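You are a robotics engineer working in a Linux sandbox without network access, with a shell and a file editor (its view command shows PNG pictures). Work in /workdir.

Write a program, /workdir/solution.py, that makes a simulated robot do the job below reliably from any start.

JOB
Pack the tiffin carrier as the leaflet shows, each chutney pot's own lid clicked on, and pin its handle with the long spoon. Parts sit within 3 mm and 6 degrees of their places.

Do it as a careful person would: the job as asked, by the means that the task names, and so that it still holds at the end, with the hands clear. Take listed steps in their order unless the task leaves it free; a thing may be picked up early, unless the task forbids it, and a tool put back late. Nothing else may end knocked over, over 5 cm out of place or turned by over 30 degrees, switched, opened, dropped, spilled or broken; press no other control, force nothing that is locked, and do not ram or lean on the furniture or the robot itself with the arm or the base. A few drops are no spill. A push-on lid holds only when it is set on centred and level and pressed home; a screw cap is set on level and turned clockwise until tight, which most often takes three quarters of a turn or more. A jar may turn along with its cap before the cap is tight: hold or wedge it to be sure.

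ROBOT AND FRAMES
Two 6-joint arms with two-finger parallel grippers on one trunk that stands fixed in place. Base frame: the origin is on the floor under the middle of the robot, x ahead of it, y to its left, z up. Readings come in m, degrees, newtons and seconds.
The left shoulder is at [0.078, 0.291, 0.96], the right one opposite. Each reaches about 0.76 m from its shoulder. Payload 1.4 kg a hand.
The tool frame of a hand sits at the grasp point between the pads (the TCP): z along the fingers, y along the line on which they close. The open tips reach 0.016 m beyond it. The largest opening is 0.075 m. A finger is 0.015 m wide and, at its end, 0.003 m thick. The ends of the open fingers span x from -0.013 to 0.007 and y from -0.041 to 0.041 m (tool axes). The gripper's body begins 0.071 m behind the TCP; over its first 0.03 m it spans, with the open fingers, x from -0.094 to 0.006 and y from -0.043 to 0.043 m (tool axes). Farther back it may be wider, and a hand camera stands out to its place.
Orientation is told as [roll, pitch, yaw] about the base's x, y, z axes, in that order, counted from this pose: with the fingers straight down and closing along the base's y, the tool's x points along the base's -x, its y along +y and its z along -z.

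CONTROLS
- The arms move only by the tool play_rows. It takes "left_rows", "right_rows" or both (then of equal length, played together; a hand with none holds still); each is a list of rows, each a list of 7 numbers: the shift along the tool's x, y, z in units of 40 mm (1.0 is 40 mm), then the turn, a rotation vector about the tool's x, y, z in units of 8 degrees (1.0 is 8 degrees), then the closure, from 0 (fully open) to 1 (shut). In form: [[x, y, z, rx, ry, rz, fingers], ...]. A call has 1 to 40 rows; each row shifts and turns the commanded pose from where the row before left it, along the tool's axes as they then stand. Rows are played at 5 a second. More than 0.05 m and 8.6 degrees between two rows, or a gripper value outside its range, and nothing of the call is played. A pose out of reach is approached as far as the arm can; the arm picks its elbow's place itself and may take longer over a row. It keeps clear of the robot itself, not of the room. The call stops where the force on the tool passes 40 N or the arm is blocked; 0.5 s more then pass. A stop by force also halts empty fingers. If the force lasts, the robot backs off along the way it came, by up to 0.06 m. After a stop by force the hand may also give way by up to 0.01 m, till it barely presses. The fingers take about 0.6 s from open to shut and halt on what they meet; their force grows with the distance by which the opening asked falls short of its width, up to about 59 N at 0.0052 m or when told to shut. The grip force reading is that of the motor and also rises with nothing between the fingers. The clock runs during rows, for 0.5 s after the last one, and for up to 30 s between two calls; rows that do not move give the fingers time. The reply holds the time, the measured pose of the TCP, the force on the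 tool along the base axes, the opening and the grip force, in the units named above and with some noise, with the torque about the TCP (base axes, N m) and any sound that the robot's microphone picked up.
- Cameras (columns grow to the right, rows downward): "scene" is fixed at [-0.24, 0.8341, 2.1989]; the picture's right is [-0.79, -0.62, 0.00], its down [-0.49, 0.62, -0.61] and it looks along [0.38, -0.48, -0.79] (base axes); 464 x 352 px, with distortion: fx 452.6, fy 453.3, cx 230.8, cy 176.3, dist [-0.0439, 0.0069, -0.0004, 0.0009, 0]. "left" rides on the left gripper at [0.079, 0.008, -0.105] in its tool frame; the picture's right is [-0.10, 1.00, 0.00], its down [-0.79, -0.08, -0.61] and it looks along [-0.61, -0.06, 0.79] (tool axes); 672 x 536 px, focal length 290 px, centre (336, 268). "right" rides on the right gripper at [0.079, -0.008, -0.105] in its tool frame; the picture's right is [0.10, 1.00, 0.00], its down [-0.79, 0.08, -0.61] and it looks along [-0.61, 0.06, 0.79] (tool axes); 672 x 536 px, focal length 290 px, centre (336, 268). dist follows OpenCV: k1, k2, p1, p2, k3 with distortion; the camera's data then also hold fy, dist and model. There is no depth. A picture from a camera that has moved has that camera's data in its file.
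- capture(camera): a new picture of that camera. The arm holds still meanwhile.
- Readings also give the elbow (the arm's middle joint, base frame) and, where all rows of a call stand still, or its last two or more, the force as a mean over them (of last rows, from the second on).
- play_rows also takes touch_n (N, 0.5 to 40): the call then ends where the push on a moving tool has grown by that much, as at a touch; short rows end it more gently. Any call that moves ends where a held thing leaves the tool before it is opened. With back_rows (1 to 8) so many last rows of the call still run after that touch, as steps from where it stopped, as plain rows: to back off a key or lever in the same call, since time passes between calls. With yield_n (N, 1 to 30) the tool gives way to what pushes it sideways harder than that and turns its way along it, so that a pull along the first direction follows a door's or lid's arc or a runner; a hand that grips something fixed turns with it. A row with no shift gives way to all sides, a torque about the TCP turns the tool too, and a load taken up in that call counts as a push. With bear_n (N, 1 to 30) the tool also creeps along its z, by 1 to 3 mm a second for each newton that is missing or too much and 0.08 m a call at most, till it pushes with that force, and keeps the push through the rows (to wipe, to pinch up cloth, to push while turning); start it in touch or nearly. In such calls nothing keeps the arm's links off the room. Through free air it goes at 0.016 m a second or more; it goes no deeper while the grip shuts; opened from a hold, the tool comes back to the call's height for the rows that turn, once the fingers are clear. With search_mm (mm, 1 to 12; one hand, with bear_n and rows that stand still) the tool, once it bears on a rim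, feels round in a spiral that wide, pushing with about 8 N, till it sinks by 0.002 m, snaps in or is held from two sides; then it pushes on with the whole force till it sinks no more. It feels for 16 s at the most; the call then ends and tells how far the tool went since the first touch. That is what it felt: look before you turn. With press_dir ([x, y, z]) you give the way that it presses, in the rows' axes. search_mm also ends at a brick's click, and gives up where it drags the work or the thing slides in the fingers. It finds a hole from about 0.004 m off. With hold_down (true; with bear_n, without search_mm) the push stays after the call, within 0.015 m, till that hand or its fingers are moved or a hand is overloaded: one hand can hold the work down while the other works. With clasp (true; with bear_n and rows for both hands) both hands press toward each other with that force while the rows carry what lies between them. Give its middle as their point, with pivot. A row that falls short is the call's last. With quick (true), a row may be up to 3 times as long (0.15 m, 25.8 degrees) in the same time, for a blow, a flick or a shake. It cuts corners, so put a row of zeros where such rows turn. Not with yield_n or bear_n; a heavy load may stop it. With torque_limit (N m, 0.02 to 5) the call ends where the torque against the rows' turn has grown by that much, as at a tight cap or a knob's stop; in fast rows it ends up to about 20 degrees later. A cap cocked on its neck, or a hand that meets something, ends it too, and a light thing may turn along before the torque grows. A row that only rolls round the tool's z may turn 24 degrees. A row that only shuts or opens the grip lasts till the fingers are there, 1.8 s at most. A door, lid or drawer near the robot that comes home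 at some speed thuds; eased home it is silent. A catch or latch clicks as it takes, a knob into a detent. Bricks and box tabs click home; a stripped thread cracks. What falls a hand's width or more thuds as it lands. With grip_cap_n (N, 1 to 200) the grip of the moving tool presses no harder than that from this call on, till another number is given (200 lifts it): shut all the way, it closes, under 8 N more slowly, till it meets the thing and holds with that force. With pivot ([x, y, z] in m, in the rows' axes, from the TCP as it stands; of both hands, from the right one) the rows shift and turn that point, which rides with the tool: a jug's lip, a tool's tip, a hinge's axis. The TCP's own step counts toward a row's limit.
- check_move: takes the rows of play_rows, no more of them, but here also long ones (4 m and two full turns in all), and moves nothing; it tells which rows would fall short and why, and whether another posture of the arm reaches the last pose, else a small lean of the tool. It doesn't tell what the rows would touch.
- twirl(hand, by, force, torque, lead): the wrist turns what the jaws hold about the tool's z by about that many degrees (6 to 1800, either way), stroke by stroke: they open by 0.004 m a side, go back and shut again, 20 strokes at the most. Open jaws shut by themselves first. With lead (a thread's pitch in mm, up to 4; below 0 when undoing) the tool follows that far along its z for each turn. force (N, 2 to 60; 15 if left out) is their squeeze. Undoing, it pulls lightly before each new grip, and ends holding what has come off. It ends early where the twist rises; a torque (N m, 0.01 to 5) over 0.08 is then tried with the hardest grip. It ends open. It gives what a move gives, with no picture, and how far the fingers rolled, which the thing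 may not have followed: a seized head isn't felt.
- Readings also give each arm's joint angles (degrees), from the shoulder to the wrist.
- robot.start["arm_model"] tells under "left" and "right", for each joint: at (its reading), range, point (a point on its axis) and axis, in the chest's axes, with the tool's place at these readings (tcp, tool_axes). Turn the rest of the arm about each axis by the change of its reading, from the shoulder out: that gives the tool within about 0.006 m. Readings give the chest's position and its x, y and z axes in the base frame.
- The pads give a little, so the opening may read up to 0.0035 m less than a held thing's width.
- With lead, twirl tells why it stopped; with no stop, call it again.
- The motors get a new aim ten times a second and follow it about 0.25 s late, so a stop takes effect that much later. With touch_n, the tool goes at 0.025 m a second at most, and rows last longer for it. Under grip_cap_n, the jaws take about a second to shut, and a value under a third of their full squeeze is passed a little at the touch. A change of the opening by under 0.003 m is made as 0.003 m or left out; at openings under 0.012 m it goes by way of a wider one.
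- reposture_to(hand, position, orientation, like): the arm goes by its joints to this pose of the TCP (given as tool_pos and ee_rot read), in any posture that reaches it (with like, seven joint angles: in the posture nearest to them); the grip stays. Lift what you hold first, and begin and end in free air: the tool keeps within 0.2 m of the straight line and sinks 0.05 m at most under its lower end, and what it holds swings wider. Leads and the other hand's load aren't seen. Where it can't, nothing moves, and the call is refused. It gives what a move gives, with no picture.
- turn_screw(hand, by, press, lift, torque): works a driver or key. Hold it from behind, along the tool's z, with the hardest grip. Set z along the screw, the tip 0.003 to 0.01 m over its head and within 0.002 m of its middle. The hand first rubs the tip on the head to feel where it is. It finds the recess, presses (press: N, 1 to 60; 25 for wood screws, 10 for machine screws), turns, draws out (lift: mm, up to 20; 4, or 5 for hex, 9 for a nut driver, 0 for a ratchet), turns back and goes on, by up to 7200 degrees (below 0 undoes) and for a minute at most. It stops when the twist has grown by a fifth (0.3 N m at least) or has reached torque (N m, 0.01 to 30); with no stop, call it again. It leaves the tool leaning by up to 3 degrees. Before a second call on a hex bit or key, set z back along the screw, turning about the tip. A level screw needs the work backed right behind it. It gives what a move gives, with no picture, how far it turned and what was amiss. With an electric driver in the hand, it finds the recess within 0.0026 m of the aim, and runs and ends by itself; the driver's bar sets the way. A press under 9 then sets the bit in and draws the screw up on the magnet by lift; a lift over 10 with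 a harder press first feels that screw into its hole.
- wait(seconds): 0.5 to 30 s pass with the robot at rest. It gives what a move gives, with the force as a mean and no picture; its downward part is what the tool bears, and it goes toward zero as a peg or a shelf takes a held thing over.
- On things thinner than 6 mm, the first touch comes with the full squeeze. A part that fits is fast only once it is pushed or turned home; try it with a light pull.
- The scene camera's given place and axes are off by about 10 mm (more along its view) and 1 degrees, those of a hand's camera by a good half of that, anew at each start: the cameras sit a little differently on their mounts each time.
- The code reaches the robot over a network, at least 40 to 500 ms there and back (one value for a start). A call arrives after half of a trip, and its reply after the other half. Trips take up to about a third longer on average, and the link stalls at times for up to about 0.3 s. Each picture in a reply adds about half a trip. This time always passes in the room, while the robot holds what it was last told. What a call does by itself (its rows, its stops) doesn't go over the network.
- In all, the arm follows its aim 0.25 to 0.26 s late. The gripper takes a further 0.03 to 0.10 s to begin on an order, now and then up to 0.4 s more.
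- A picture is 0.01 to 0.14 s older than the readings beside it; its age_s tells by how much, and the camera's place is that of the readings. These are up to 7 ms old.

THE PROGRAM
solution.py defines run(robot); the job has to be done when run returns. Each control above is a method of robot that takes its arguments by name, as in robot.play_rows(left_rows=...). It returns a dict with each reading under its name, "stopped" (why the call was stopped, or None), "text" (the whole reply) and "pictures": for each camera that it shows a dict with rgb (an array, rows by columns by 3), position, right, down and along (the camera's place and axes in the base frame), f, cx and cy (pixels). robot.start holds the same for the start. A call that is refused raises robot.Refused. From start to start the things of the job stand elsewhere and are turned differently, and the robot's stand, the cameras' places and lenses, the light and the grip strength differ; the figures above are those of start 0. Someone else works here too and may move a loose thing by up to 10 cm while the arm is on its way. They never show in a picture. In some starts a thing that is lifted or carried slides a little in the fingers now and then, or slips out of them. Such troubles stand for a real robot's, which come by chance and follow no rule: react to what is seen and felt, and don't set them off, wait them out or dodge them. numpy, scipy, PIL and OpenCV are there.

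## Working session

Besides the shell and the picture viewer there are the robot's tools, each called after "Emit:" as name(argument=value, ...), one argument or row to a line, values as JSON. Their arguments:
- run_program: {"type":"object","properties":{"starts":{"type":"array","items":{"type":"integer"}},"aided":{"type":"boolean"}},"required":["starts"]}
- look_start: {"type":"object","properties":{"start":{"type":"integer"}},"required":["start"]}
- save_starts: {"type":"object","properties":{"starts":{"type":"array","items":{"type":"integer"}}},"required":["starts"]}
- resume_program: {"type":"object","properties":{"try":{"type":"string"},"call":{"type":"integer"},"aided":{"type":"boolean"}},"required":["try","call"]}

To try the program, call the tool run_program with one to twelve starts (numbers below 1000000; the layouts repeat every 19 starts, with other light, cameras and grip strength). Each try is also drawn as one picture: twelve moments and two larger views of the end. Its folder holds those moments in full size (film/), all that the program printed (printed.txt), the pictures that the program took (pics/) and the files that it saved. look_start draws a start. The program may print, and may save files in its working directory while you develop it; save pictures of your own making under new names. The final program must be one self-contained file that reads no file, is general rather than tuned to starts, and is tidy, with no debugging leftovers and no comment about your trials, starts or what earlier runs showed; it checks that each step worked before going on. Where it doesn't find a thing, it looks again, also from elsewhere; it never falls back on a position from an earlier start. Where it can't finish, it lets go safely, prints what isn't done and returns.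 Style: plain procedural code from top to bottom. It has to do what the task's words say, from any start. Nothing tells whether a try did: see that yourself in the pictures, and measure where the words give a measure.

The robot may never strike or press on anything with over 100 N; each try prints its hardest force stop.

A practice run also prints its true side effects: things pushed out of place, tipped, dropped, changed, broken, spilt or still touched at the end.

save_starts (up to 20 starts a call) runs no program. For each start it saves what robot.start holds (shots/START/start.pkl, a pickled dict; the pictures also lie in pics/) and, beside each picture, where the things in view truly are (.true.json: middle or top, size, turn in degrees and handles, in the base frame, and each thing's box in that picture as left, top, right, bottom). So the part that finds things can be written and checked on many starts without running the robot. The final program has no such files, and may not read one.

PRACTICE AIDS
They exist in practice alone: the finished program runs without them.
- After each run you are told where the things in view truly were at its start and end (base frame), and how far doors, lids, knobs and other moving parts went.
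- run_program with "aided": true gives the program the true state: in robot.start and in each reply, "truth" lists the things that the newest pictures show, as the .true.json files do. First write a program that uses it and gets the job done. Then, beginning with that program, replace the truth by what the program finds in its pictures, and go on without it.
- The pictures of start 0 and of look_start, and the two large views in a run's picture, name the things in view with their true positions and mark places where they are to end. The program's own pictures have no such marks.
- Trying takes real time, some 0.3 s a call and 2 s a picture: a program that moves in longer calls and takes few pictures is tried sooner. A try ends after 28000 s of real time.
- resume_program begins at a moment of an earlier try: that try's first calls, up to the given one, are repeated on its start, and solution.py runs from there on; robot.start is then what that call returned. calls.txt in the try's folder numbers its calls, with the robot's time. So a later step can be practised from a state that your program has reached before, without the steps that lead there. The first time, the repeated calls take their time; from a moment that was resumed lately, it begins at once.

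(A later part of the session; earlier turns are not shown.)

```bash
cd /workdir; wc -l src/*; cat src/a_geometry.py src/b_shapes.py src/c_filter.py
```

```text
  113 src/a_geometry.py
  107 src/b_shapes.py
  114 src/c_filter.py
  186 src/d_seeing.py
  208 src/e_moving.py
  149 src/f_survey.py
  100 src/g_planning.py
  268 src/h_job.py
 1245 total
"""Packs the tiffin carrier as its leaflet shows and pins the handle with the long spoon.

Lengths are in mm and angles in degrees; a pose is a 4 x 4 matrix. One Kalman filter holds the errors of
both arms and their cameras together with the poses of all things. It is fed by fitting each thing's
outline to the edges in the hand cameras' pictures.
"""
import cv2
import numpy as np
from numpy.linalg import inv, norm
from scipy.spatial import cKDTree
from scipy.spatial.transform import Rotation

# ---------------------------------------------------------------- poses and the arm

SIDE = {"left": 1, "right": -1}
OTHER = {"left": "right", "right": "left"}
LIMITS = np.array([[-148, 173], [-88, 118], [20, 175], [-88, 88], [2, 178], [-118, 118]], float)
FRICTION = np.array([0.17, 0.42, 0.22, 0.22, 0.22, 0.2])
STIFFNESS = np.array([1400, 1400, 1400, 175, 175, 175])
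DOWN = np.diag([-1.0, 1.0, -1.0])
X, Y, Z = np.eye(3)


def pose(p=(0, 0, 0), R=np.eye(3)):
    p = np.asarray(p, float)
    T = np.zeros(np.broadcast_shapes(p.shape[:-1], R.shape[:-2]) + (4, 4))
    T[..., :3, :3], T[..., :3, 3], T[..., 3, 3] = R, p, 1
    return T


def turn(v):
    return Rotation.from_rotvec(v, degrees=True).as_matrix()


def turn_of(T):
    return Rotation.from_matrix(T[..., :3, :3]).as_rotvec(degrees=True)


def nudge(v):
    """The pose that a shift and a rotation vector, six numbers in all, stand for."""
    return pose(v[..., :3], turn(v[..., 3:]))


def spin(T, vectors):
    return vectors @ np.swapaxes(T[..., :3, :3], -1, -2)


def apply(T, points):
    return spin(T, np.asarray(points, float)) + T[..., None, :3, 3]


def dot(a, b):
    return np.einsum("...i,...i->...", a, b)


def length(vectors):
    return np.sqrt(dot(vectors, vectors))[..., None] + 1e-9


def grid(*axes):
    return np.stack(np.meshgrid(*axes, indexing="ij"), -1).reshape(-1, len(axes))


def yaw_of(T):
    return np.degrees(np.arctan2(T[1, 0], T[0, 0]))


def facing(heading, lean, tilt=0):
    """Tool axes with the fingers down, leaning out along the heading and tilted sideways."""
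    angles = np.stack(np.broadcast_arrays(heading, tilt, -np.asarray(lean)), -1)
    return Rotation.from_euler("ZXY", angles, degrees=True).as_matrix() @ DOWN


def twists(T):
    """How shifts along and turns about the axes of T move a body, told at the base frame's origin."""
    R, M = T[:3, :3], np.zeros((6, 6))
    M[:3, :3], M[3:, 3:], M[:3, 3:] = R, R, np.radians(np.cross(T[:3, 3], R.T).T)
    return M


def joints(hand, T):
    """The six joint angles that put the tool at T; out of reach, the elbow comes out under its limit."""
    s, x, z = SIDE[hand], T[..., :3, 0], T[..., :3, 2]
    wrist = T[..., :3, 3] - 166.3 * z - 44 * x - [60, 300 * s, 960]
    heading = np.arctan2(wrist[..., 1], wrist[..., 0])
    c, n = np.cos(heading), np.sin(heading)
    dip = np.arctan2(-z[..., 2], z[..., 0] * c + z[..., 1] * n)
    swing = np.arcsin(np.clip(z[..., 1] * c - z[..., 0] * n, -1, 1))
    out = np.hypot(wrist[..., 0], wrist[..., 1]) - 20 - 74 * np.cos(dip)
    up = wrist[..., 2] + 74 * np.sin(dip)
    upper, fore = 264, np.hypot(245, 60)
    bend = np.arccos(np.clip((out**2 + up**2 - upper**2 - fore**2) / (2 * upper * fore), -1, 1))
    shoulder = np.arctan2(out, up) - np.arctan2(fore * np.sin(bend), upper + fore * np.cos(bend))
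    elbow = bend + np.arctan2(60, 245)
    x0 = -np.stack([np.sin(dip) * c, np.sin(dip) * n, np.cos(dip)], -1)
    roll = np.arctan2(dot(np.cross(x0, x), z), dot(x0, x))
    return np.degrees(np.stack([-s * heading, shoulder, elbow, dip + np.pi / 2 - shoulder - elbow,
                                np.pi / 2 + s * swing, -s * roll], -1))


def chain(hand, q):
    """The tool's pose at these joint angles, with each joint's axis and a point on it."""
    s = SIDE[hand]
    p, R, axes, points = np.zeros(q.shape[:-1] + (3,)) + [60, 300 * s, 960], turn(0 * q[..., :3]), [], []
    links = [[20, 0, 0], [0, 0, 264], [245, 0, 60], [74, 0, 0], [0, 0, 0], [166.3, 0, -44]]
    for axis, angle, link in zip([-s * Z, Y, Y, Y, s * Z, -s * X], (q - [0, 0, 90, 0, 90, 0]).T, links):
        axes.append(R @ axis)
        points.append(p)
        R = R @ turn(np.multiply.outer(angle, axis))
        p = p + R @ link
    return pose(p, R @ [Z, Y, -X]), np.stack(axes, -2), np.stack(points, -2)


# ---------------------------------------------------------------- the shapes of the things


def wire(corners, across=Z, thickness=0, rounding=(0, 0, 0), step=4):
    """Samples along a plate's edge: place, direction, outward side, half thickness and radii of rounding."""
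    corners, rows = np.asarray(corners, float), []
    for a, b in zip(corners, corners[1:]):
        along, n = (b - a) / norm(b - a), max(1, round(norm(b - a) / step))
        rows += [np.r_[a + (b - a) * (k + 0.5) / n, along, np.cross(along, across), across * thickness / 2, rounding]
                 for k in range(n)]
    return np.array(rows)


def ring(radius, z, thickness=0, rounding=0, squash=1):
    """Samples round a level circle; a radius below zero makes it the edge of a hole."""
    n = 36 if abs(radius) < 40 else 90
    a = np.linspace(0, 2 * np.pi * np.sign(radius), n + 1)
    r = (radius - rounding) / np.cos(np.pi / n)
    return wire(np.c_[r * np.cos(a), r * np.sin(a), z + 0 * a], Z, thickness, rounding * np.array([1, 1, squash]), np.inf)


def both_ends(edges):
    return np.r_[edges, edges * ([-1, -1, 1] * 5)]


def slotted(x, y, low, high, slot_y, slot_low, slot_high, thickness):
    """The edges of two standing plates, at x and opposite, with a slot through each."""
    plate = [[x, y, low], [x, y, high], [x, -y, high], [x, -y, low]]
    slot = [[x, slot_y, slot_low], [x, -slot_y, slot_low], [x, -slot_y, slot_high], [x, slot_y, slot_high]]
    return both_ends(np.r_[wire(plate, X, thickness), wire(slot + slot[:1], X, thickness)])


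def flanks(a, b, radius):
    """The two sides of a cylinder whose axis runs from a to b."""
    return wire([a, b, a], 0 * Z, 0, [radius] * 3)


def pan(low, floor):
    return np.r_[ring(68.1, 45.2), ring(-64.6, 45.2), ring(67.2, low), ring(-floor, 3.3)[::2], flanks(10 * Z, 40 * Z, 67.2)]


def handle_edges():
    a = np.radians(np.linspace(90, 36, 5))
    quarter = np.r_[17 * np.c_[np.cos(a), np.sin(a)], [[59, 10], [59, 17.6], [77.5, 17.6], [77.5, 15.2], [68.4, 15.2]]]
    quarter = np.c_[quarter, np.full(len(quarter), 1.9)]
    return np.r_[both_ends(wire(np.r_[quarter * [1, -1, 1], quarter[::-1]], Z, 3.8)), ring(-11.1, 1.9, 3.8)[::2],
                 slotted(65.6, 13.1, 6, 65.8, 7.9, 22.8, 31.1, 2.8), flanks([-60, 0, 57.4], [60, 0, 57.4], 7.1)]


def spoon_edges():
    a = np.linspace(-2.6, 2.6, 25)
    stem = np.array([[64, 5.9, 12], [-103, 5.9, 12], [-108.7, 2.8, 12]])
    return np.r_[wire(np.r_[stem, stem[::-1] * [1, -1, 1]], Z, 2.85),
                 wire(np.c_[87.3 + 22 * np.cos(a), 15.7 * np.sin(a), np.full(len(a), 13.6)])]


def fingers(hand, opening):
    """The corners of both fingers' outlines as the hand's camera sees them, in the tool frame."""
    tip = [[7, 7.5, -11.2], [6.8, 2.8, 16], [7, 0, 16], [-6.3, 0.1, 16], [-36, 0.1, -31]]
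    plain = [[-16, 24.8, -61.2], [7, 25, -61.2], [7, 25, -53.2]]
    racked = [[-16, 25.4, -68.1], [4.3, 25.4, -68.1], [6.7, 23.8, -49.2]]
    return [(np.array(root + tip) + Y * opening / 2) * [1, side * SIDE[hand], 1]
            for root, side in ((plain, -1), (racked, 1))]


PAN = [(64.5, 67, 6, 45), (0, 66.5, -3, 2)]
SHAPES = {
    "carrier": dict(edges=np.r_[pan(3, 66.5), slotted(71.55, 13, 48, 173, 7.9, 156.7, 164.9, 2.7)], tubes=PAN,
                    boxes=[(x, -13, 20, x + 3, 13, 157) for x in (-73, 70)]),
    "tier": dict(edges=pan(5, 61.8), tubes=PAN),
    "lid": dict(edges=np.r_[ring(67.6, 7, 3.7), ring(9.7, 25, 0, 2)[::2], ring(9.7, 9.2)[::2], flanks(11 * Z, 24 * Z, 9.7)],
                tubes=[(0, 67.5, 5, 9), (0, 9.5, 7, 26)]),
    "handle": dict(edges=handle_edges(), boxes=[(-64, -5, 52.4, 64, 5, 62.4), (-68, -10, 0, -12, 10, 3.8), (12, -10, 0, 68, 10, 3.8)]
                   + [(x, -13, low, x + 3, 13, high) for x in (-67, 64) for low, high in ((3, 22), (32, 66))]),
    "spoon": dict(edges=spoon_edges(), boxes=[(-104, -6, 10.5, 65, 6, 13.5)]),
    "pot": dict(edges=np.r_[ring(22.1, 25.4, 0, 0.4), ring(-18.25, 25.4, 0, 0.4), ring(21.15, 3.3, 0, 3.3), flanks(4 * Z, 24 * Z, 21.15)],
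                tubes=[(18.5, 21, 4, 25.5), (0, 19, 0, 15)]),
    "cap": dict(edges=ring(25.25, 4.7, 8.9, 0.3), tubes=[(0, 25.2, 0, 9.4)]),
    "idli": dict(edges=ring(23.05, 9.6, 0, 13, 0.73), tubes=[(0, 20.5, 4.5, 14.7)]),
    "vada": dict(edges=ring(26.15, 9.95, 0, 9.8), tubes=[(0, 23.5, 3.5, 16.5)]),
}
SIZES = dict(carrier=(68, 6, 173), tier=(68, 0, 46), lid=(68, 0, 27), handle=(17, 64, 66), spoon=(8, 102, 15),  # radius, half length, height
             pot=(22, 0, 26), cap=(25.5, 0, 10), idli=(23, 0, 20), vada=(26, 0, 21))


def cloud(edges, tubes=(), boxes=()):
    """Points all over a shape, for the hands to keep clear of."""
    parts = [edges[edges[:, 6:9].any(1), :3]]
    for inner, outer, low, high in tubes:
        radii, heights = np.arange(outer + 1, inner, -15), np.linspace(high, low, 2 + int(high - low) // 15)
        parts += [ring(r, z)[::1 if z == high else 3, :3] for r in radii for z in heights]
    for box in boxes:
        parts.append(grid(*(np.linspace(a, b, 2 + int(b - a) // 8) for a, b in zip(box[:3], box[3:]))))
    return np.concatenate(parts)


STEEL, RED, GREEN, BROWN = (0.34, 0.34), (0.59, 0.22), (0.25, 0.48), (0.5, 0.33)
IDLIS = [nth + " idli" for nth in ("first", "second", "third", "fourth")]
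VADAS = [nth + " vada" for nth in ("first", "second", "third")]
TIERS = ["first tier", "second tier"]
ON_TRAY = {"left": {"green pot": GREEN, "red pot": RED, "green cap": GREEN, "red cap": RED,
                    **dict.fromkeys(TIERS + ["lid"], STEEL)},
           "right": {**dict.fromkeys(VADAS, BROWN), **dict.fromkeys(IDLIS + ["spoon", "handle"], STEEL)}}
THINGS = {**ON_TRAY["left"], **ON_TRAY["right"], "carrier": STEEL}
TABLE, TRAY = 740, 744


# ---------------------------------------------------------------- what is known, and how well

USUAL_ERRORS = np.array([[0, 0, 0, 0, 0, 0], [-0.09, 0, 0, -0.03, 0, -0.03], [0, -0.25, -0.55, -1, -0.25, 0]])
ERROR_SPREAD = np.array([[0.7, 0.6, 0.8, 2.5, 2, 3], [0.04, 0.03, 0.04, 0.05, 0.07, 0.05], [0, 0.2, 0.25, 0.4, 0.3, 0]])
WOBBLE = np.array([0.7, 0.8, 0.7, 0.2, 0.18, 0.2])
arms, frames, belief = {}, {}, {}
chance = np.random.default_rng(0)


def unknowns(spread):
    """Adds numbers that are zero give or take their spread to the filter and returns their indices."""
    n = len(belief["mean"])
    belief["mean"] = np.pad(belief["mean"], (0, len(spread)))
    belief["cov"] = np.pad(belief["cov"], (0, len(spread)))
    belief["cov"][n:, n:] = np.diag(np.square(spread))
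    return slice(n, n + len(spread))


def joint_errors(hand, q, play):
    """How far the joints are from their readings, and the terms which that is made of:
    an offset, the side of its play that a joint rests on, and the lever of the hand's weight."""
    T, axes, points = chain(hand, q)
    lever = np.cross(axes, apply(T, [[-44, 0, -110]]) - points)[..., 2] / 300
    terms = np.stack(np.broadcast_arrays(1, play, lever), -2)
    return (terms * (USUAL_ERRORS + belief["mean"][arms[hand]["errors"]].reshape(3, 6))).sum(-2), terms


def arm_model(hand):
    """Where the tool is by the joint readings, and how that depends on the filter's numbers."""
    arm, base = arms[hand], belief["mean"][arms[hand]["base"]]
    errors, terms = joint_errors(hand, arm["q"], arm["play"])
    T, axes, points = chain(hand, arm["q"] + errors)
    J = np.zeros((6, len(belief["mean"])))
    J[:, arm["errors"]] = np.tile(np.c_[np.radians(np.cross(points + base, axes)), axes].T, 3) * terms.ravel()
    J[:3, arm["base"]] = np.eye(3)
    return pose(base) @ T, J


def locate(name):
    """The pose of a hand, camera, finger or thing, and how it depends on the filter's numbers."""
    if name is None:
        return np.eye(4), np.zeros((6, len(belief["mean"])))
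    frame = frames[name]
    T, J = arm_model(name) if name in SIDE else locate(frame["on"])
    T = T @ frame["at"] @ nudge(belief["mean"][frame["slot"]])
    J[:, frame["slot"]] = twists(T)
    return T, J


def where(name):
    return locate(name)[0]


def rides_on(name, bases):
    """Whether a thing is one of the bases or moves with one."""
    return name in THINGS and (name in bases or frames[name]["on"] in bases or rides_on(frames[name]["on"], bases))


def loosen(name, spread, about=None):
    """Lets a frame have shifted and turned by this much, along the axes of a pose or else its own."""
    slot = frames[name]["slot"]
    A = (np.eye(6) if about is None else inv(twists(where(name))) @ twists(about)) * spread
    belief["cov"][slot, slot] += A @ A.T


def put(name, T, spread, on=None, about=None):
    """Notes that a thing is at T, give or take the spread, and from now on moves with another frame."""
    frame = frames[name]
    frame.update(on=on, at=inv(where(on)) @ T, known=True, lost=False)
    belief["mean"][frame["slot"]] = belief["cov"][frame["slot"]] = belief["cov"][:, frame["slot"]] = 0
    loosen(name, spread, about)


def note_joints(hand, q):
    """Follows the arm to new joint readings; the unexplained part of its error fades as it goes."""
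    arm, slot = arms[hand], frames[hand]["slot"]
    kept = np.exp(-norm(q - arm["q"]) / 30 - 0.01)
    arm.update(q=q, play=np.clip(arm["play"] + (q - arm["q"]) / 0.1, -1, 1))
    belief["mean"][slot] *= kept
    belief["cov"][slot] *= kept
    belief["cov"][:, slot] *= kept
    loosen(hand, np.sqrt(1 - kept**2) * WOBBLE)


def note_readings(reply):
    for hand, arm in arms.items():
        R = Rotation.from_euler("xyz", reply[hand + "_ee_rot"], degrees=True).as_matrix() @ DOWN
        arm.update(read=pose(1000 * np.array(reply[hand + "_tool_pos"]), R), opening=1000 * reply[hand + "_opening"],
                   force=np.array(reply[hand + "_force"]))
        note_joints(hand, joints(hand, arm["read"]))


def begin(start):
    """Sets the filter up. Whatever the joints' errors, the fingertips begin near where they are read."""
    arms.clear()
    frames.clear()
    belief.update(mean=np.zeros(0), cov=np.zeros((0, 0)))
    for hand, s in SIDE.items():
        arms[hand] = dict(errors=unknowns(ERROR_SPREAD.ravel()), base=unknowns([40] * 3), q=np.zeros(6), play=np.zeros(6),
                          sag=np.zeros(6), closure=0.0, holds=None, bears=0)
        axes = np.array([[-0.0975 * s, 0.99524, 0], [-0.78713, -0.07711 * s, -0.61195], [-0.60904, -0.05967 * s, 0.7909]])
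        frames[hand] = dict(at=pose(), slot=unknowns(WOBBLE))
        frames[hand, "camera"] = dict(on=hand, at=pose([79, 8 * s, -105], axes.T), slot=unknowns([4, 4, 8, 0.3, 0.3, 0.3]))
    for name, colour in THINGS.items():
        kind = name.split()[-1]
        frames[name] = dict(SHAPES[kind], cloud=cloud(**SHAPES[kind]), size=SIZES[kind], kind=kind, colour=colour,
                            slot=unknowns([0] * 6), known=False, lost=True, on=None)
    note_readings(start)
    for hand, arm in arms.items():
        arm["aim"] = arm["read"]
        J = (inv(twists(arm["read"])) @ arm_model(hand)[1])[:3]
        belief["cov"] -= belief["cov"] @ J.T @ inv(J @ belief["cov"] @ J.T + 7**2 * np.eye(3)) @ J @ belief["cov"]
```

```bash
cd /workdir; cat src/d_seeing.py src/e_moving.py
```

```text
# ---------------------------------------------------------------- seeing

SLANTS = 12


def project(picture, points):
    return picture["f"] * points[..., :2] / np.maximum(points[..., 2:], 1) + picture["centre"]


def nearest_edges(rgb):
    """The picture's edge points, and for each slant of edge and each pixel the index of the nearest one."""
    mix = np.array([[0.33, 0.33, 0.33], [0.8, -0.8, 0], [0.35, 0.35, -0.7]], np.float32)
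    smooth = cv2.GaussianBlur(cv2.transform(np.sqrt(rgb.astype(np.float32) + 10) * 20, mix), (0, 0), 0.8)
    du, dv = cv2.Sobel(smooth, -1, 1, 0, scale=1 / 8), cv2.Sobel(smooth, -1, 0, 1, scale=1 / 8)
    a, b = dot(du, du) - dot(dv, dv), 2 * dot(du, dv)
    size, slant = np.sqrt(np.hypot(a, b)), np.arctan2(b, a) / 2
    across = np.dstack([np.cos(slant), np.sin(slant)])
    pixels = np.dstack(np.indices(size.shape, np.float32)[::-1])
    ahead, behind = (cv2.remap(size, pixels + way * across, None, cv2.INTER_CUBIC) for way in (1, -1))
    floor = np.maximum(max(0.8, 2 * np.median(size)), 0.25 * cv2.dilate(size, np.ones((7, 7))))
    peak = (size > ahead) & (size > behind) & (size > floor)
    shift = (ahead - behind)[peak] / (4 * size - 2 * ahead - 2 * behind)[peak]
    points, nearest = pixels[peak] + shift[:, None] * across[peak], []
    for k in range(SLANTS):
        alike = np.abs(np.cos(slant[peak] - np.pi * k / SLANTS)) > 0.95
        blank = np.ones(size.shape, np.uint8)
        blank[peak] = ~alike
        labels = cv2.distanceTransformWithLabels(blank, cv2.DIST_L2, 5, labelType=cv2.DIST_LABEL_PIXEL)[1]
        nearest.append(np.r_[0, np.flatnonzero(alike)].astype(np.int32)[labels])
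    return points, np.array(nearest)


def prepare(hand, shot):
    points, nearest = nearest_edges(shot["rgb"])
    smooth = cv2.blur(shot["rgb"].astype(np.float32), (3, 3)) + 1
    return dict(hand=hand, f=shot["f"], centre=np.array([shot["cx"], shot["cy"]]) - 0.5, points=points, nearest=nearest,
                tint=smooth[..., :2] / smooth.sum(2, keepdims=True), free=np.pad(np.ones(np.subtract(smooth.shape[:2], 8), np.uint8), 4))


def mask_hands(picture):
    """Marks the pixels that the hands cover."""
    for hand, arm in arms.items():
        opening, to_camera = arm["opening"], inv(where((picture["hand"], "camera"))) @ where(hand)
        parts = [grid([-94, -12], [-45, 45], [-64, -125]), grid([-76, -12], [-32, 32], [-125, -200]),
                 grid([-12, 100], [-14, 14], [-104, -130]),
                 grid([-20, 7], SIDE[hand] * (opening / 2 + np.array([25, -34])), [-61, -74])]
        for corners in fingers(hand, opening):
            parts += [corners[3:], np.r_[corners[:4], corners[-2:], corners[-1:] - [44, 0, 37]]]
        for corners in (apply(to_camera, part) for part in parts):
            if corners[:, 2].min() > 15:
                hull = cv2.convexHull(np.int32(project(picture, corners).round()))
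                cv2.fillConvexPoly(picture["free"], hull, 0)
                cv2.polylines(picture["free"], [hull], True, 0, 7)


def outline(picture, edges, T):
    """Where the edges of a thing at T, in the camera's frame, show: as the thing's own points and
    outward sides, and as places and outward directions in the picture."""
    eye = inv(T)[..., None, :3, 3]
    points, along, out, half, rounding = np.split(edges, [3, 6, 9, 12], 1)
    side = np.cross(along, points - eye)
    distance = length(side)
    outward = side * np.sign(dot(side, out) + 1e-9)[..., None] / distance
    lean = np.minimum(length(rounding * outward) / distance, 1)
    side = outward * np.sqrt(1 - lean**2) + lean * np.cross(along, side) / distance
    points = points + np.sign(dot(side, half))[..., None] * half + rounding**2 * side / length(rounding * side)
    across = spin(T, side)[..., :2]
    return points, side, project(picture, apply(T, points)), across


def pixel(picture, places):
    height, width = picture["free"].shape
    return (np.clip(places[..., 1] + 0.5, 0, height - 1).astype(int),
            np.clip(places[..., 0] + 0.5, 0, width - 1).astype(int))


def offsets(picture, places, across):
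    """The steps from these places to the nearest edges of like slant; far for places out of sight."""
    slant = np.rint(np.arctan2(across[..., 1], across[..., 0]) * SLANTS / np.pi).astype(int) % SLANTS
    v, u = pixel(picture, places)
    return np.where(picture["free"][v, u, None], picture["points"][picture["nearest"][slant, v, u]] - places, 1000)


def hidden(points, eye):
    """Which points a known thing hides from the eye."""
    result, skin = np.zeros(len(points), bool), 0.7
    for name in THINGS:
        if not frames[name]["lost"]:
            back = inv(where(name))
            p = apply(back, points)
            ray = spin(back, eye - points) + 1e-9
            for box in frames[name].get("boxes", []):
                a, b = (np.add(box[:3], skin) - p) / ray, (np.subtract(box[3:], skin) - p) / ray
                result |= np.minimum(a, b).max(1).clip(0) < np.maximum(a, b).min(1).clip(None, 1)
            for inner, outer, low, high in frames[name].get("tubes", []):
                ends = np.sort(np.clip(([[low + skin], [high - skin]] - p[:, 2]) / ray[:, 2], 0, 1), 0)
                closest = np.clip(-dot(p[:, :2], ray[:, :2]) / dot(ray[:, :2], ray[:, :2]), *ends)
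                radii = norm(p[:, :2] + np.vstack([ends, closest])[..., None] * ray[:, :2], axis=-1)
                result |= (ends[0] < ends[1]) & (radii[2] < outer - skin) & (radii.max(0) > inner + skin)
    return result


def in_sight(picture, name):
    """Those edges of a thing or finger that the picture should show."""
    camera, T, edges = where((picture["hand"], "camera")), where(name), frames[name]["edges"]
    points, _, places, _ = outline(picture, edges, inv(camera) @ T)
    free = picture["free"][pixel(picture, places)] > 0
    return edges[free][~hidden(apply(T, points[free]), camera[:3, 3])] if free.any() else edges[free]


def tinted(picture, name, places, across):
    """Whether the picture has the thing's colour just inside these places of its outline."""
    return norm(picture["tint"][pixel(picture, places - 2 * across)] - frames[name]["colour"], axis=-1) < 0.1


def fit(picture, name, need=0.47):
    """Fits a thing's outline to the picture near where it is thought to be. If that share of the outline
    is found, the filter learns from it. Returns the share, or None for a thing that is out of sight."""
    edges = in_sight(picture, name)
    if len(edges) < max(12, 0.12 * len(frames[name]["edges"])):
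        return None
    (camera, by_camera), (T, by_thing) = locate((picture["hand"], "camera")), locate(name)
    J = inv(twists(T)) @ (by_thing - by_camera)
    root = np.linalg.cholesky(J @ belief["cov"] @ J.T + 1e-6 * np.eye(6))
    T = inv(camera) @ T
    zoom = picture["f"] / np.median(norm(apply(T, edges[:, :3]), axis=1))
    doubt, blur = (norm(root[:3]) + np.radians(norm(root[3:])) * np.abs(edges[:, :3]).max()) * zoom, np.hypot(1, 0.7 * zoom)
    count = int(np.clip(6 * doubt, 24, 120))
    guesses = chance.normal(size=(count, 6)) * np.sqrt(np.linspace(0, 5, count))[:, None]
    for slack in blur + np.array([doubt / 3, doubt / 5, doubt / 10, 0.7, 0.3, 0, 0]):
        tried = T @ nudge(guesses @ root.T)
        points, side, places, across = outline(picture, edges, tried)
        steps = offsets(picture, places, across)
        miss = dot(steps, across / length(across))
        found = 1 / (1 + (0.8 * miss**2 + 0.2 * dot(steps, steps)) / (1.5 * slack)**2)**2
        slope = np.concatenate([side, np.radians(np.cross(points, side))], -1) @ root
        slope *= picture["f"] / apply(tried, points)[..., 2:].clip(20) / length(across)
        weighted = np.swapaxes(slope * found[..., None], 1, 2) * 8 / blur**2 / np.sqrt(len(edges) + 10)
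        firmness = weighted @ slope + np.eye(6)
        guesses = guesses + np.linalg.solve(firmness, weighted @ miss[..., None] - guesses[..., None])[..., 0]
    shares = found.sum(1) / (len(edges) + 4) - 0.005 * dot(guesses, guesses)
    best = np.argmax(shares)
    share = shares[best] * (norm(guesses[best]) < 7)
    if name in THINGS and tinted(picture, name, places[best], across[best]).mean() < 0.4:
        share = 0
    if share >= need:
        gain = belief["cov"] @ J.T @ inv(root).T
        belief["mean"] += gain @ guesses[best]
        belief["cov"] -= gain @ (np.eye(6) - inv(firmness[best])) @ gain.T
    DEBUG.append((name, round(float(share), 2), round(float(norm(guesses[best])), 1), round(doubt)))  #D
    return share


def find(picture, name, spots, spread=(6, 6, 0.2, 0.2, 0.2, 4), on=None):
    """Searches the picture for a thing near any of the spots, each a shift and a rotation vector."""
    frame, (radius, half, height) = frames[name], frames[name]["size"]
    before = dict(frame), {key: value.copy() for key, value in belief.items()}
    for other in THINGS:
        if not frames[other]["lost"] and not rides_on(other, [name]) and (on is None or frames[other]["size"][0] < 60):
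            apart = spots[:, :3] - where(other)[:3, 3]
            spots = spots[(norm(apart[:, :2], axis=1) > radius + frames[other]["size"][0] - 8) | (np.abs(apart[:, 2]) > 8)]
    to_camera = inv(where((picture["hand"], "camera")))
    edges, scores = frame["edges"][::1 + len(frame["edges"]) // 50], np.zeros(len(spots))
    for first in range(0, len(spots), 2000):
        tried = to_camera @ nudge(spots[first:first + 2000])
        _, _, places, across = outline(picture, edges, tried)
        steps = offsets(picture, places, across) * tried[:, 2:3, 3:].clip(100) / picture["f"]
        scores[first:first + 2000] = (tinted(picture, name, places - 2 * across, across) / (1 + dot(steps, steps) / 20)).mean(1)
    need, best = 0.55 if len(frame["edges"]) > 300 else 0.6 if on else 0.7, None
    for _ in range(min(8, len(spots))):
        spot = spots[np.argmax(scores)]
        scores[norm(spots - spot, axis=1) < 15 + half / 3] = 0
        put(name, nudge(spot), spread, on)
        share = fit(picture, name, need=2) or 0
        if share > need:
            need, best = share, spot
    if best is not None:
        put(name, nudge(best), spread, on)
        if fit(picture, name, need - 0.05) >= need - 0.05:
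            return True
    frame.update(before[0])
    belief.update(before[1])
    return False


DEBUG = []  #D
# ---------------------------------------------------------------- moving

OPEN = 75


def angles_for(hand, T):
    """The true joint angles that put the tool at T."""
    mean = belief["mean"]
    return joints(hand, pose(-mean[arms[hand]["base"]]) @ T @ inv(nudge(mean[frames[hand]["slot"]])))


def pose_at(hand, q):
    mean = belief["mean"]
    return pose(mean[arms[hand]["base"]]) @ chain(hand, q)[0] @ nudge(mean[frames[hand]["slot"]])


def reach(hand, T):
    """How many degrees the joints stay inside their limits with the tool at T. The last degrees of a
    stretching elbow add little reach and count for less."""
    true = angles_for(hand, T)
    q = true - belief["mean"][arms[hand]["errors"]][:6]
    spare = np.minimum(q, true) - LIMITS[:, 0]
    spare[..., 2] *= np.abs(spare[..., 2]) / 100
    return np.minimum(spare, LIMITS[:, 1] - q).min(-1)


def obstacles(hand, but=()):
    """Points on the other hand and on all things that this hand does not hold."""
    other = OTHER[hand]
    half = arms[other]["opening"] / 2
    body = np.r_[grid([-94, -44, 7], [-half - 25, 0, half + 25], [-55, -100]), grid([0], [-half, half], [16, -20]),
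                 grid([50, 100], [0], [-117]), grid([-75, -13], [-31, 31], [-140, -180])]
    return np.concatenate([apply(where(other), body)] + [apply(where(name), frames[name]["cloud"]) for name in THINGS
                                                         if frames[name]["known"] and not rides_on(name, [hand, *but])])


def hand_gap(hand, T, opening, points):
    """The least distance from the fingers, gripper, camera and wrist, at each of the poses T, to the points."""
    gaps = []
    for part in np.array_split(T, 1 + len(T) // 50):
        near = cKDTree(apply(part, [[-10, 0, -80]])[:, 0]).query(points)[0] < 175
        x, y, z = np.moveaxis(apply(inv(part), points[near]), -1, 0).astype(np.float32)
        roll = np.radians(SIDE[hand] * joints(hand, part)[:, 5:]).astype(np.float32)
        ahead = -(x + 44) * np.cos(roll) - y * np.sin(roll)
        out, axis = np.abs(y) - opening / 2, np.hypot(x + 44, y)
        back = np.minimum(out - 2.8 - 0.17 * (16 - z), 0.92 * (out - 7.5 + 0.43 * (z + 11.2)))
        rear = np.minimum(0.75 * (-x - 6.3 - 0.87 * (16 - z)), 0.95 * (z + 39 - 0.32 * (x + 56)))
        solids = [(-out, out - 25.5, back, rear, np.abs(x + 43.5) - 50.5, z - 16, -70 - z),
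                  (np.abs(x + 43.5) - 50.5, out - 25.5, np.abs(z + 64) - 5),
                  (np.abs(x + 44) - 50, np.abs(y) - 43, np.abs(z + 86) - 15),
                  (axis - 32, z + 85),
                  (np.abs(x - 30) - 72, np.abs(y - 6 * SIDE[hand]) - 13, np.abs(z + 117) - 14),
                  (np.abs(ahead - 50) - 50, np.sqrt(np.abs(axis**2 - ahead**2) + (z + 166)**2) - 32)]
        gaps.append(np.min([np.max(faces, 0) for faces in solids], (0, 2), initial=50))
    return np.concatenate(gaps)


def clearance(hand, T, points):
    """The least distance from the hand and what it holds, at each of the poses T, to the points and the trays."""
    arm = arms[hand]
    corners = np.r_[grid([-6, 7], [-40, 40], [16]), grid([-94], [-60, 60], [-50]), [[100, 0, -105]]]
    gaps = hand_gap(hand, T, arm["opening"], points)
    if arm["holds"]:
        load, (radius, length, height) = inv(where(hand)) @ where(arm["holds"]), frames[arm["holds"]]["size"]
        x, y, z = np.moveaxis(apply(inv(T @ load), points), -1, 0)
        gaps = np.minimum(gaps, np.max([np.hypot((np.abs(x) - length).clip(0), y) - radius, -z, z - height - 40], 0).min(1))
        corners = np.r_[corners, apply(load, grid([-radius - length, radius + length], [-radius, radius], [0]))]
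    return np.minimum(gaps, apply(T, corners)[..., 2].min(1) - TRAY - 10)


def play(robot, hand, aims, **options):
    """Sends the commanded pose through the aims, rounded as the robot rounds its rows."""
    arm, rows = arms[hand], []
    for aim in aims:
        step = inv(arm["aim"]) @ aim
        step = np.r_[step[:3, 3].round(1), turn_of(step).round(2)]
        arm["aim"] = arm["aim"] @ nudge(step)
        rows.append([*(step / [40, 40, 40, 8, 8, 8]).tolist(), arm["closure"]])
    for first in range(0, len(rows), 40):
        reply = robot.play_rows(**{hand + "_rows": rows[first:first + 40]}, **options)
        if reply["stopped"]:
            break
    return reply


def drive(robot, hand, path, free=True, push=0):
    """Takes the joints through a path of true angles. Each is commanded ahead by its friction, by what the
    hand bears or pushes down with, and by the rest of its sag, which is learnt from moves that end in free air."""
    arm = arms[hand]
    ways, sides = [np.zeros(6)], [arm["play"]]
    for step in np.diff(path, axis=0, prepend=[angles_for(hand, where(hand))]):
        ways.append(np.clip(ways[-1] + step / 0.2, -1, 1))
        sides.append(np.clip(sides[-1] + step / 0.1, -1, 1))
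    readings = path - joint_errors(hand, path, np.array(sides[1:]))[0]
    T, axes, points = chain(hand, path)
    levers = np.cross(axes, (T @ inv(where(hand)) @ where(arm["holds"] or hand))[:, None, :3, 3] - points)[..., 2]
    ahead = arm["sag"] + np.array(ways[1:]) * FRICTION + levers * np.c_[arm["bears"] - push] / STIFFNESS
    reply = play(robot, hand, chain(hand, readings + ahead)[0])
    if len(path) > 2 and not reply["stopped"]:
        note_joints(hand, readings[-1] - np.clip(readings[-1] - readings[max(0, len(path) - 6)], -2, 2))
    note_readings(reply)
    LOG("drive", hand, len(path), "miss", readings[-1] - arm["q"], "way", ways[-1].round(1), "sag", arm["sag"], "ld", (levers[-1] * arm["bears"] / STIFFNESS)[1:5], "err", (where(hand) - pose_at(hand, path[-1]))[:3, 3].round(1), "F", arm["force"], "op %.1f" % arm["opening"], reply["stopped"] or "", file="moves.txt")  #D
    if reply["stopped"]:
        arm["aim"] = arm["read"]
        raise RuntimeError(reply["stopped"])
    if free:
        miss = readings[-1] - arm["q"]
        arm["sag"] = np.clip(arm["sag"] + 0.6 * miss - 0.35 * miss.clip(-0.4, 0.4), -1, 1)
    return reply


def line(A, B, shares):
    shares = np.asarray(shares)[:, None]
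    return pose(A[:3, 3] + shares * (B - A)[:3, 3], A[:3, :3] @ turn(shares * turn_of(inv(A) @ B)))


def distance(A, B):
    """How far two poses are apart, a degree counting as a millimetre."""
    return np.hypot(norm((A - B)[..., :3, 3], axis=-1), norm(turn_of(inv(A) @ B), axis=-1))


def eased(n):
    return (1 - np.cos(np.pi * np.arange(1, n + 1) / n)) / 2


def follow(robot, hand, way, free=True, push=0):
    """Takes the tool through these poses, one to a row."""
    if reach(hand, way).min() < -0.2:
        raise RuntimeError(f"the {hand} arm cannot reach")
    return drive(robot, hand, angles_for(hand, way), free, push)


def slide(robot, hand, T, pace=4, free=True):
    """Moves the tool straight to T, by about so many mm a row."""
    now = where(hand)
    return follow(robot, hand, line(now, T, eased(int(distance(now, T) / pace) + 1)), free)


def settle(robot, hand, T, slack=(0.8, 0.8, 1.4), marks=((0, 0, 10),)):
    """Corrects the tool in free air till these points of it are within the slack of their places at T."""
    for attempt in range(12):
        miss = norm((apply(where(hand), marks) - apply(T, marks)) / slack, axis=1).max()
        if miss < 0.9 + 0.08 * attempt and norm(turn_of(inv(T) @ where(hand))) < 1:
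            break
        if miss > 4 and attempt > 2:
            arms[hand]["sag"] = np.zeros(6)
            raise RuntimeError(f"something is in the {hand} hand's way")
        slide(robot, hand, T, 3)
    LOG("settle", hand, attempt, (apply(where(hand), marks) - apply(T, marks)).ravel(), turn_of(where(hand) @ inv(T)))  #D


def travel(robot, hand, T):
    """Takes the tool to T, with its load level, along a curve that is bent till it keeps clear of everything."""
    ends, points, held = np.array([where(hand), T]), obstacles(hand), arms[hand]["holds"]
    t = np.linspace(0, 1, 41)[:, None]
    plain = pose_at(hand, np.c_[1 - t, t] @ angles_for(hand, ends))
    if held:
        ups = spin(plain, (np.c_[1 - t, t] @ ends[:, 2, :3])[:, None])[:, 0]
        plain[:, :3, :3] = turn(np.degrees(np.cross(ups, Z))) @ plain[:, :3, :3]
    bulges = 12 * t * (1 - t) * np.c_[(1 - t)**2, t * (1 - t), t**2]
    room, spare = clearance(hand, ends, points) - 3, min(2, *reach(hand, ends))
    best = dict(cost=np.inf, bends=np.zeros((3, 3)))
    for attempt in range(300):
        bends = best["bends"] + (chance.normal(size=(3, 3)) + Z / 2) * chance.random((3, 1))**2 * min(10 * attempt, 70)
        poses = pose(bulges @ bends) @ plain
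        steps = inv(poses[:-1]) @ poses[1:]
        gone = np.r_[0, np.cumsum(np.hypot(norm(steps[:, :3, 3], axis=1), 5 * norm(turn_of(steps), axis=1)))]
        wanted = np.minimum(18, np.minimum(room[0] + gone / 12, room[1] + (gone[-1] - gone) / 12))
        lack = np.maximum(wanted - clearance(hand, poses, points), 5 * (spare - reach(hand, poses))).clip(0)
        if lack @ lack + gone[-1] / 20 < best["cost"]:
            best = dict(cost=lack @ lack + gone[-1] / 20, bends=bends, poses=poses, gone=gone, lack=lack.max())
        if best["lack"] <= attempt / 30:
            break
    else:
        LOG("travel", hand, T[:3, 3], "FAILED lack %.1f" % best["lack"], "ends", room + 3)  #D
        raise RuntimeError(f"the {hand} hand has no free way")
    LOG("travel", hand, T[:3, 3], "attempts", attempt, "lack %.1f" % best["lack"], "ends", room + 3, "len %.0f" % best["gone"][-1])  #D
    marks = eased(int(best["gone"][-1] / (16 if held else 22)) + 2) * best["gone"][-1]
    drive(robot, hand, np.array([np.interp(marks, best["gone"], q) for q in angles_for(hand, best["poses"]).T]).T)


def rest(robot, hand):
    T = pose([330, 350 * SIDE[hand], 950], facing(0, 5))
    if distance(where(hand), T) > 20:
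        travel(robot, hand, T)


def grip(robot, hand, opening, force=200):
    arms[hand]["closure"] = float(np.clip(1 - opening / OPEN, 0, 1))
    note_readings(play(robot, hand, [arms[hand]["aim"]] * 3, grip_cap_n=force))
    LOG("grip", hand, "%.1f" % opening, force, "-> %.1f" % arms[hand]["opening"], DEV['rec'][-1][2][hand + '_finger_force'])  #D


def viewpoint(hand, target, heading, lean, away, slant=0.3, tilt=0):
    """The reachable, free pose that comes nearest to looking at the target in this way, mirrored for the right hand."""
    changes = grid(range(-60, 61, 15), range(-24, 41, 8), range(-30, 121, 30), [-0.15, 0, 0.15], [-15, 0, 15])
    options = changes[np.argsort(norm(changes / [15, 8, 30, 0.12, 10], axis=1))] + [heading, lean, away, slant, tilt]
    R = facing(SIDE[hand] * options[:, 0], options[:, 1], SIDE[hand] * options[:, 4])
    sight = np.c_[-options[:, 3], 0 * options[:, 3], np.sqrt(1 - options[:, 3]**2)] * options[:, 2:3] + [79, 0, -105]
    poses, points = pose(target - (R @ sight[..., None])[..., 0], R), obstacles(hand)
    poses = poses[reach(hand, poses) > 5]
    for first in range(0, len(poses), 50):
        free = clearance(hand, poses[first:first + 50], points) > 35
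        if free.any():
            return poses[first + np.argmax(free)]
    raise RuntimeError(f"the {hand} camera has no place to look from")
```

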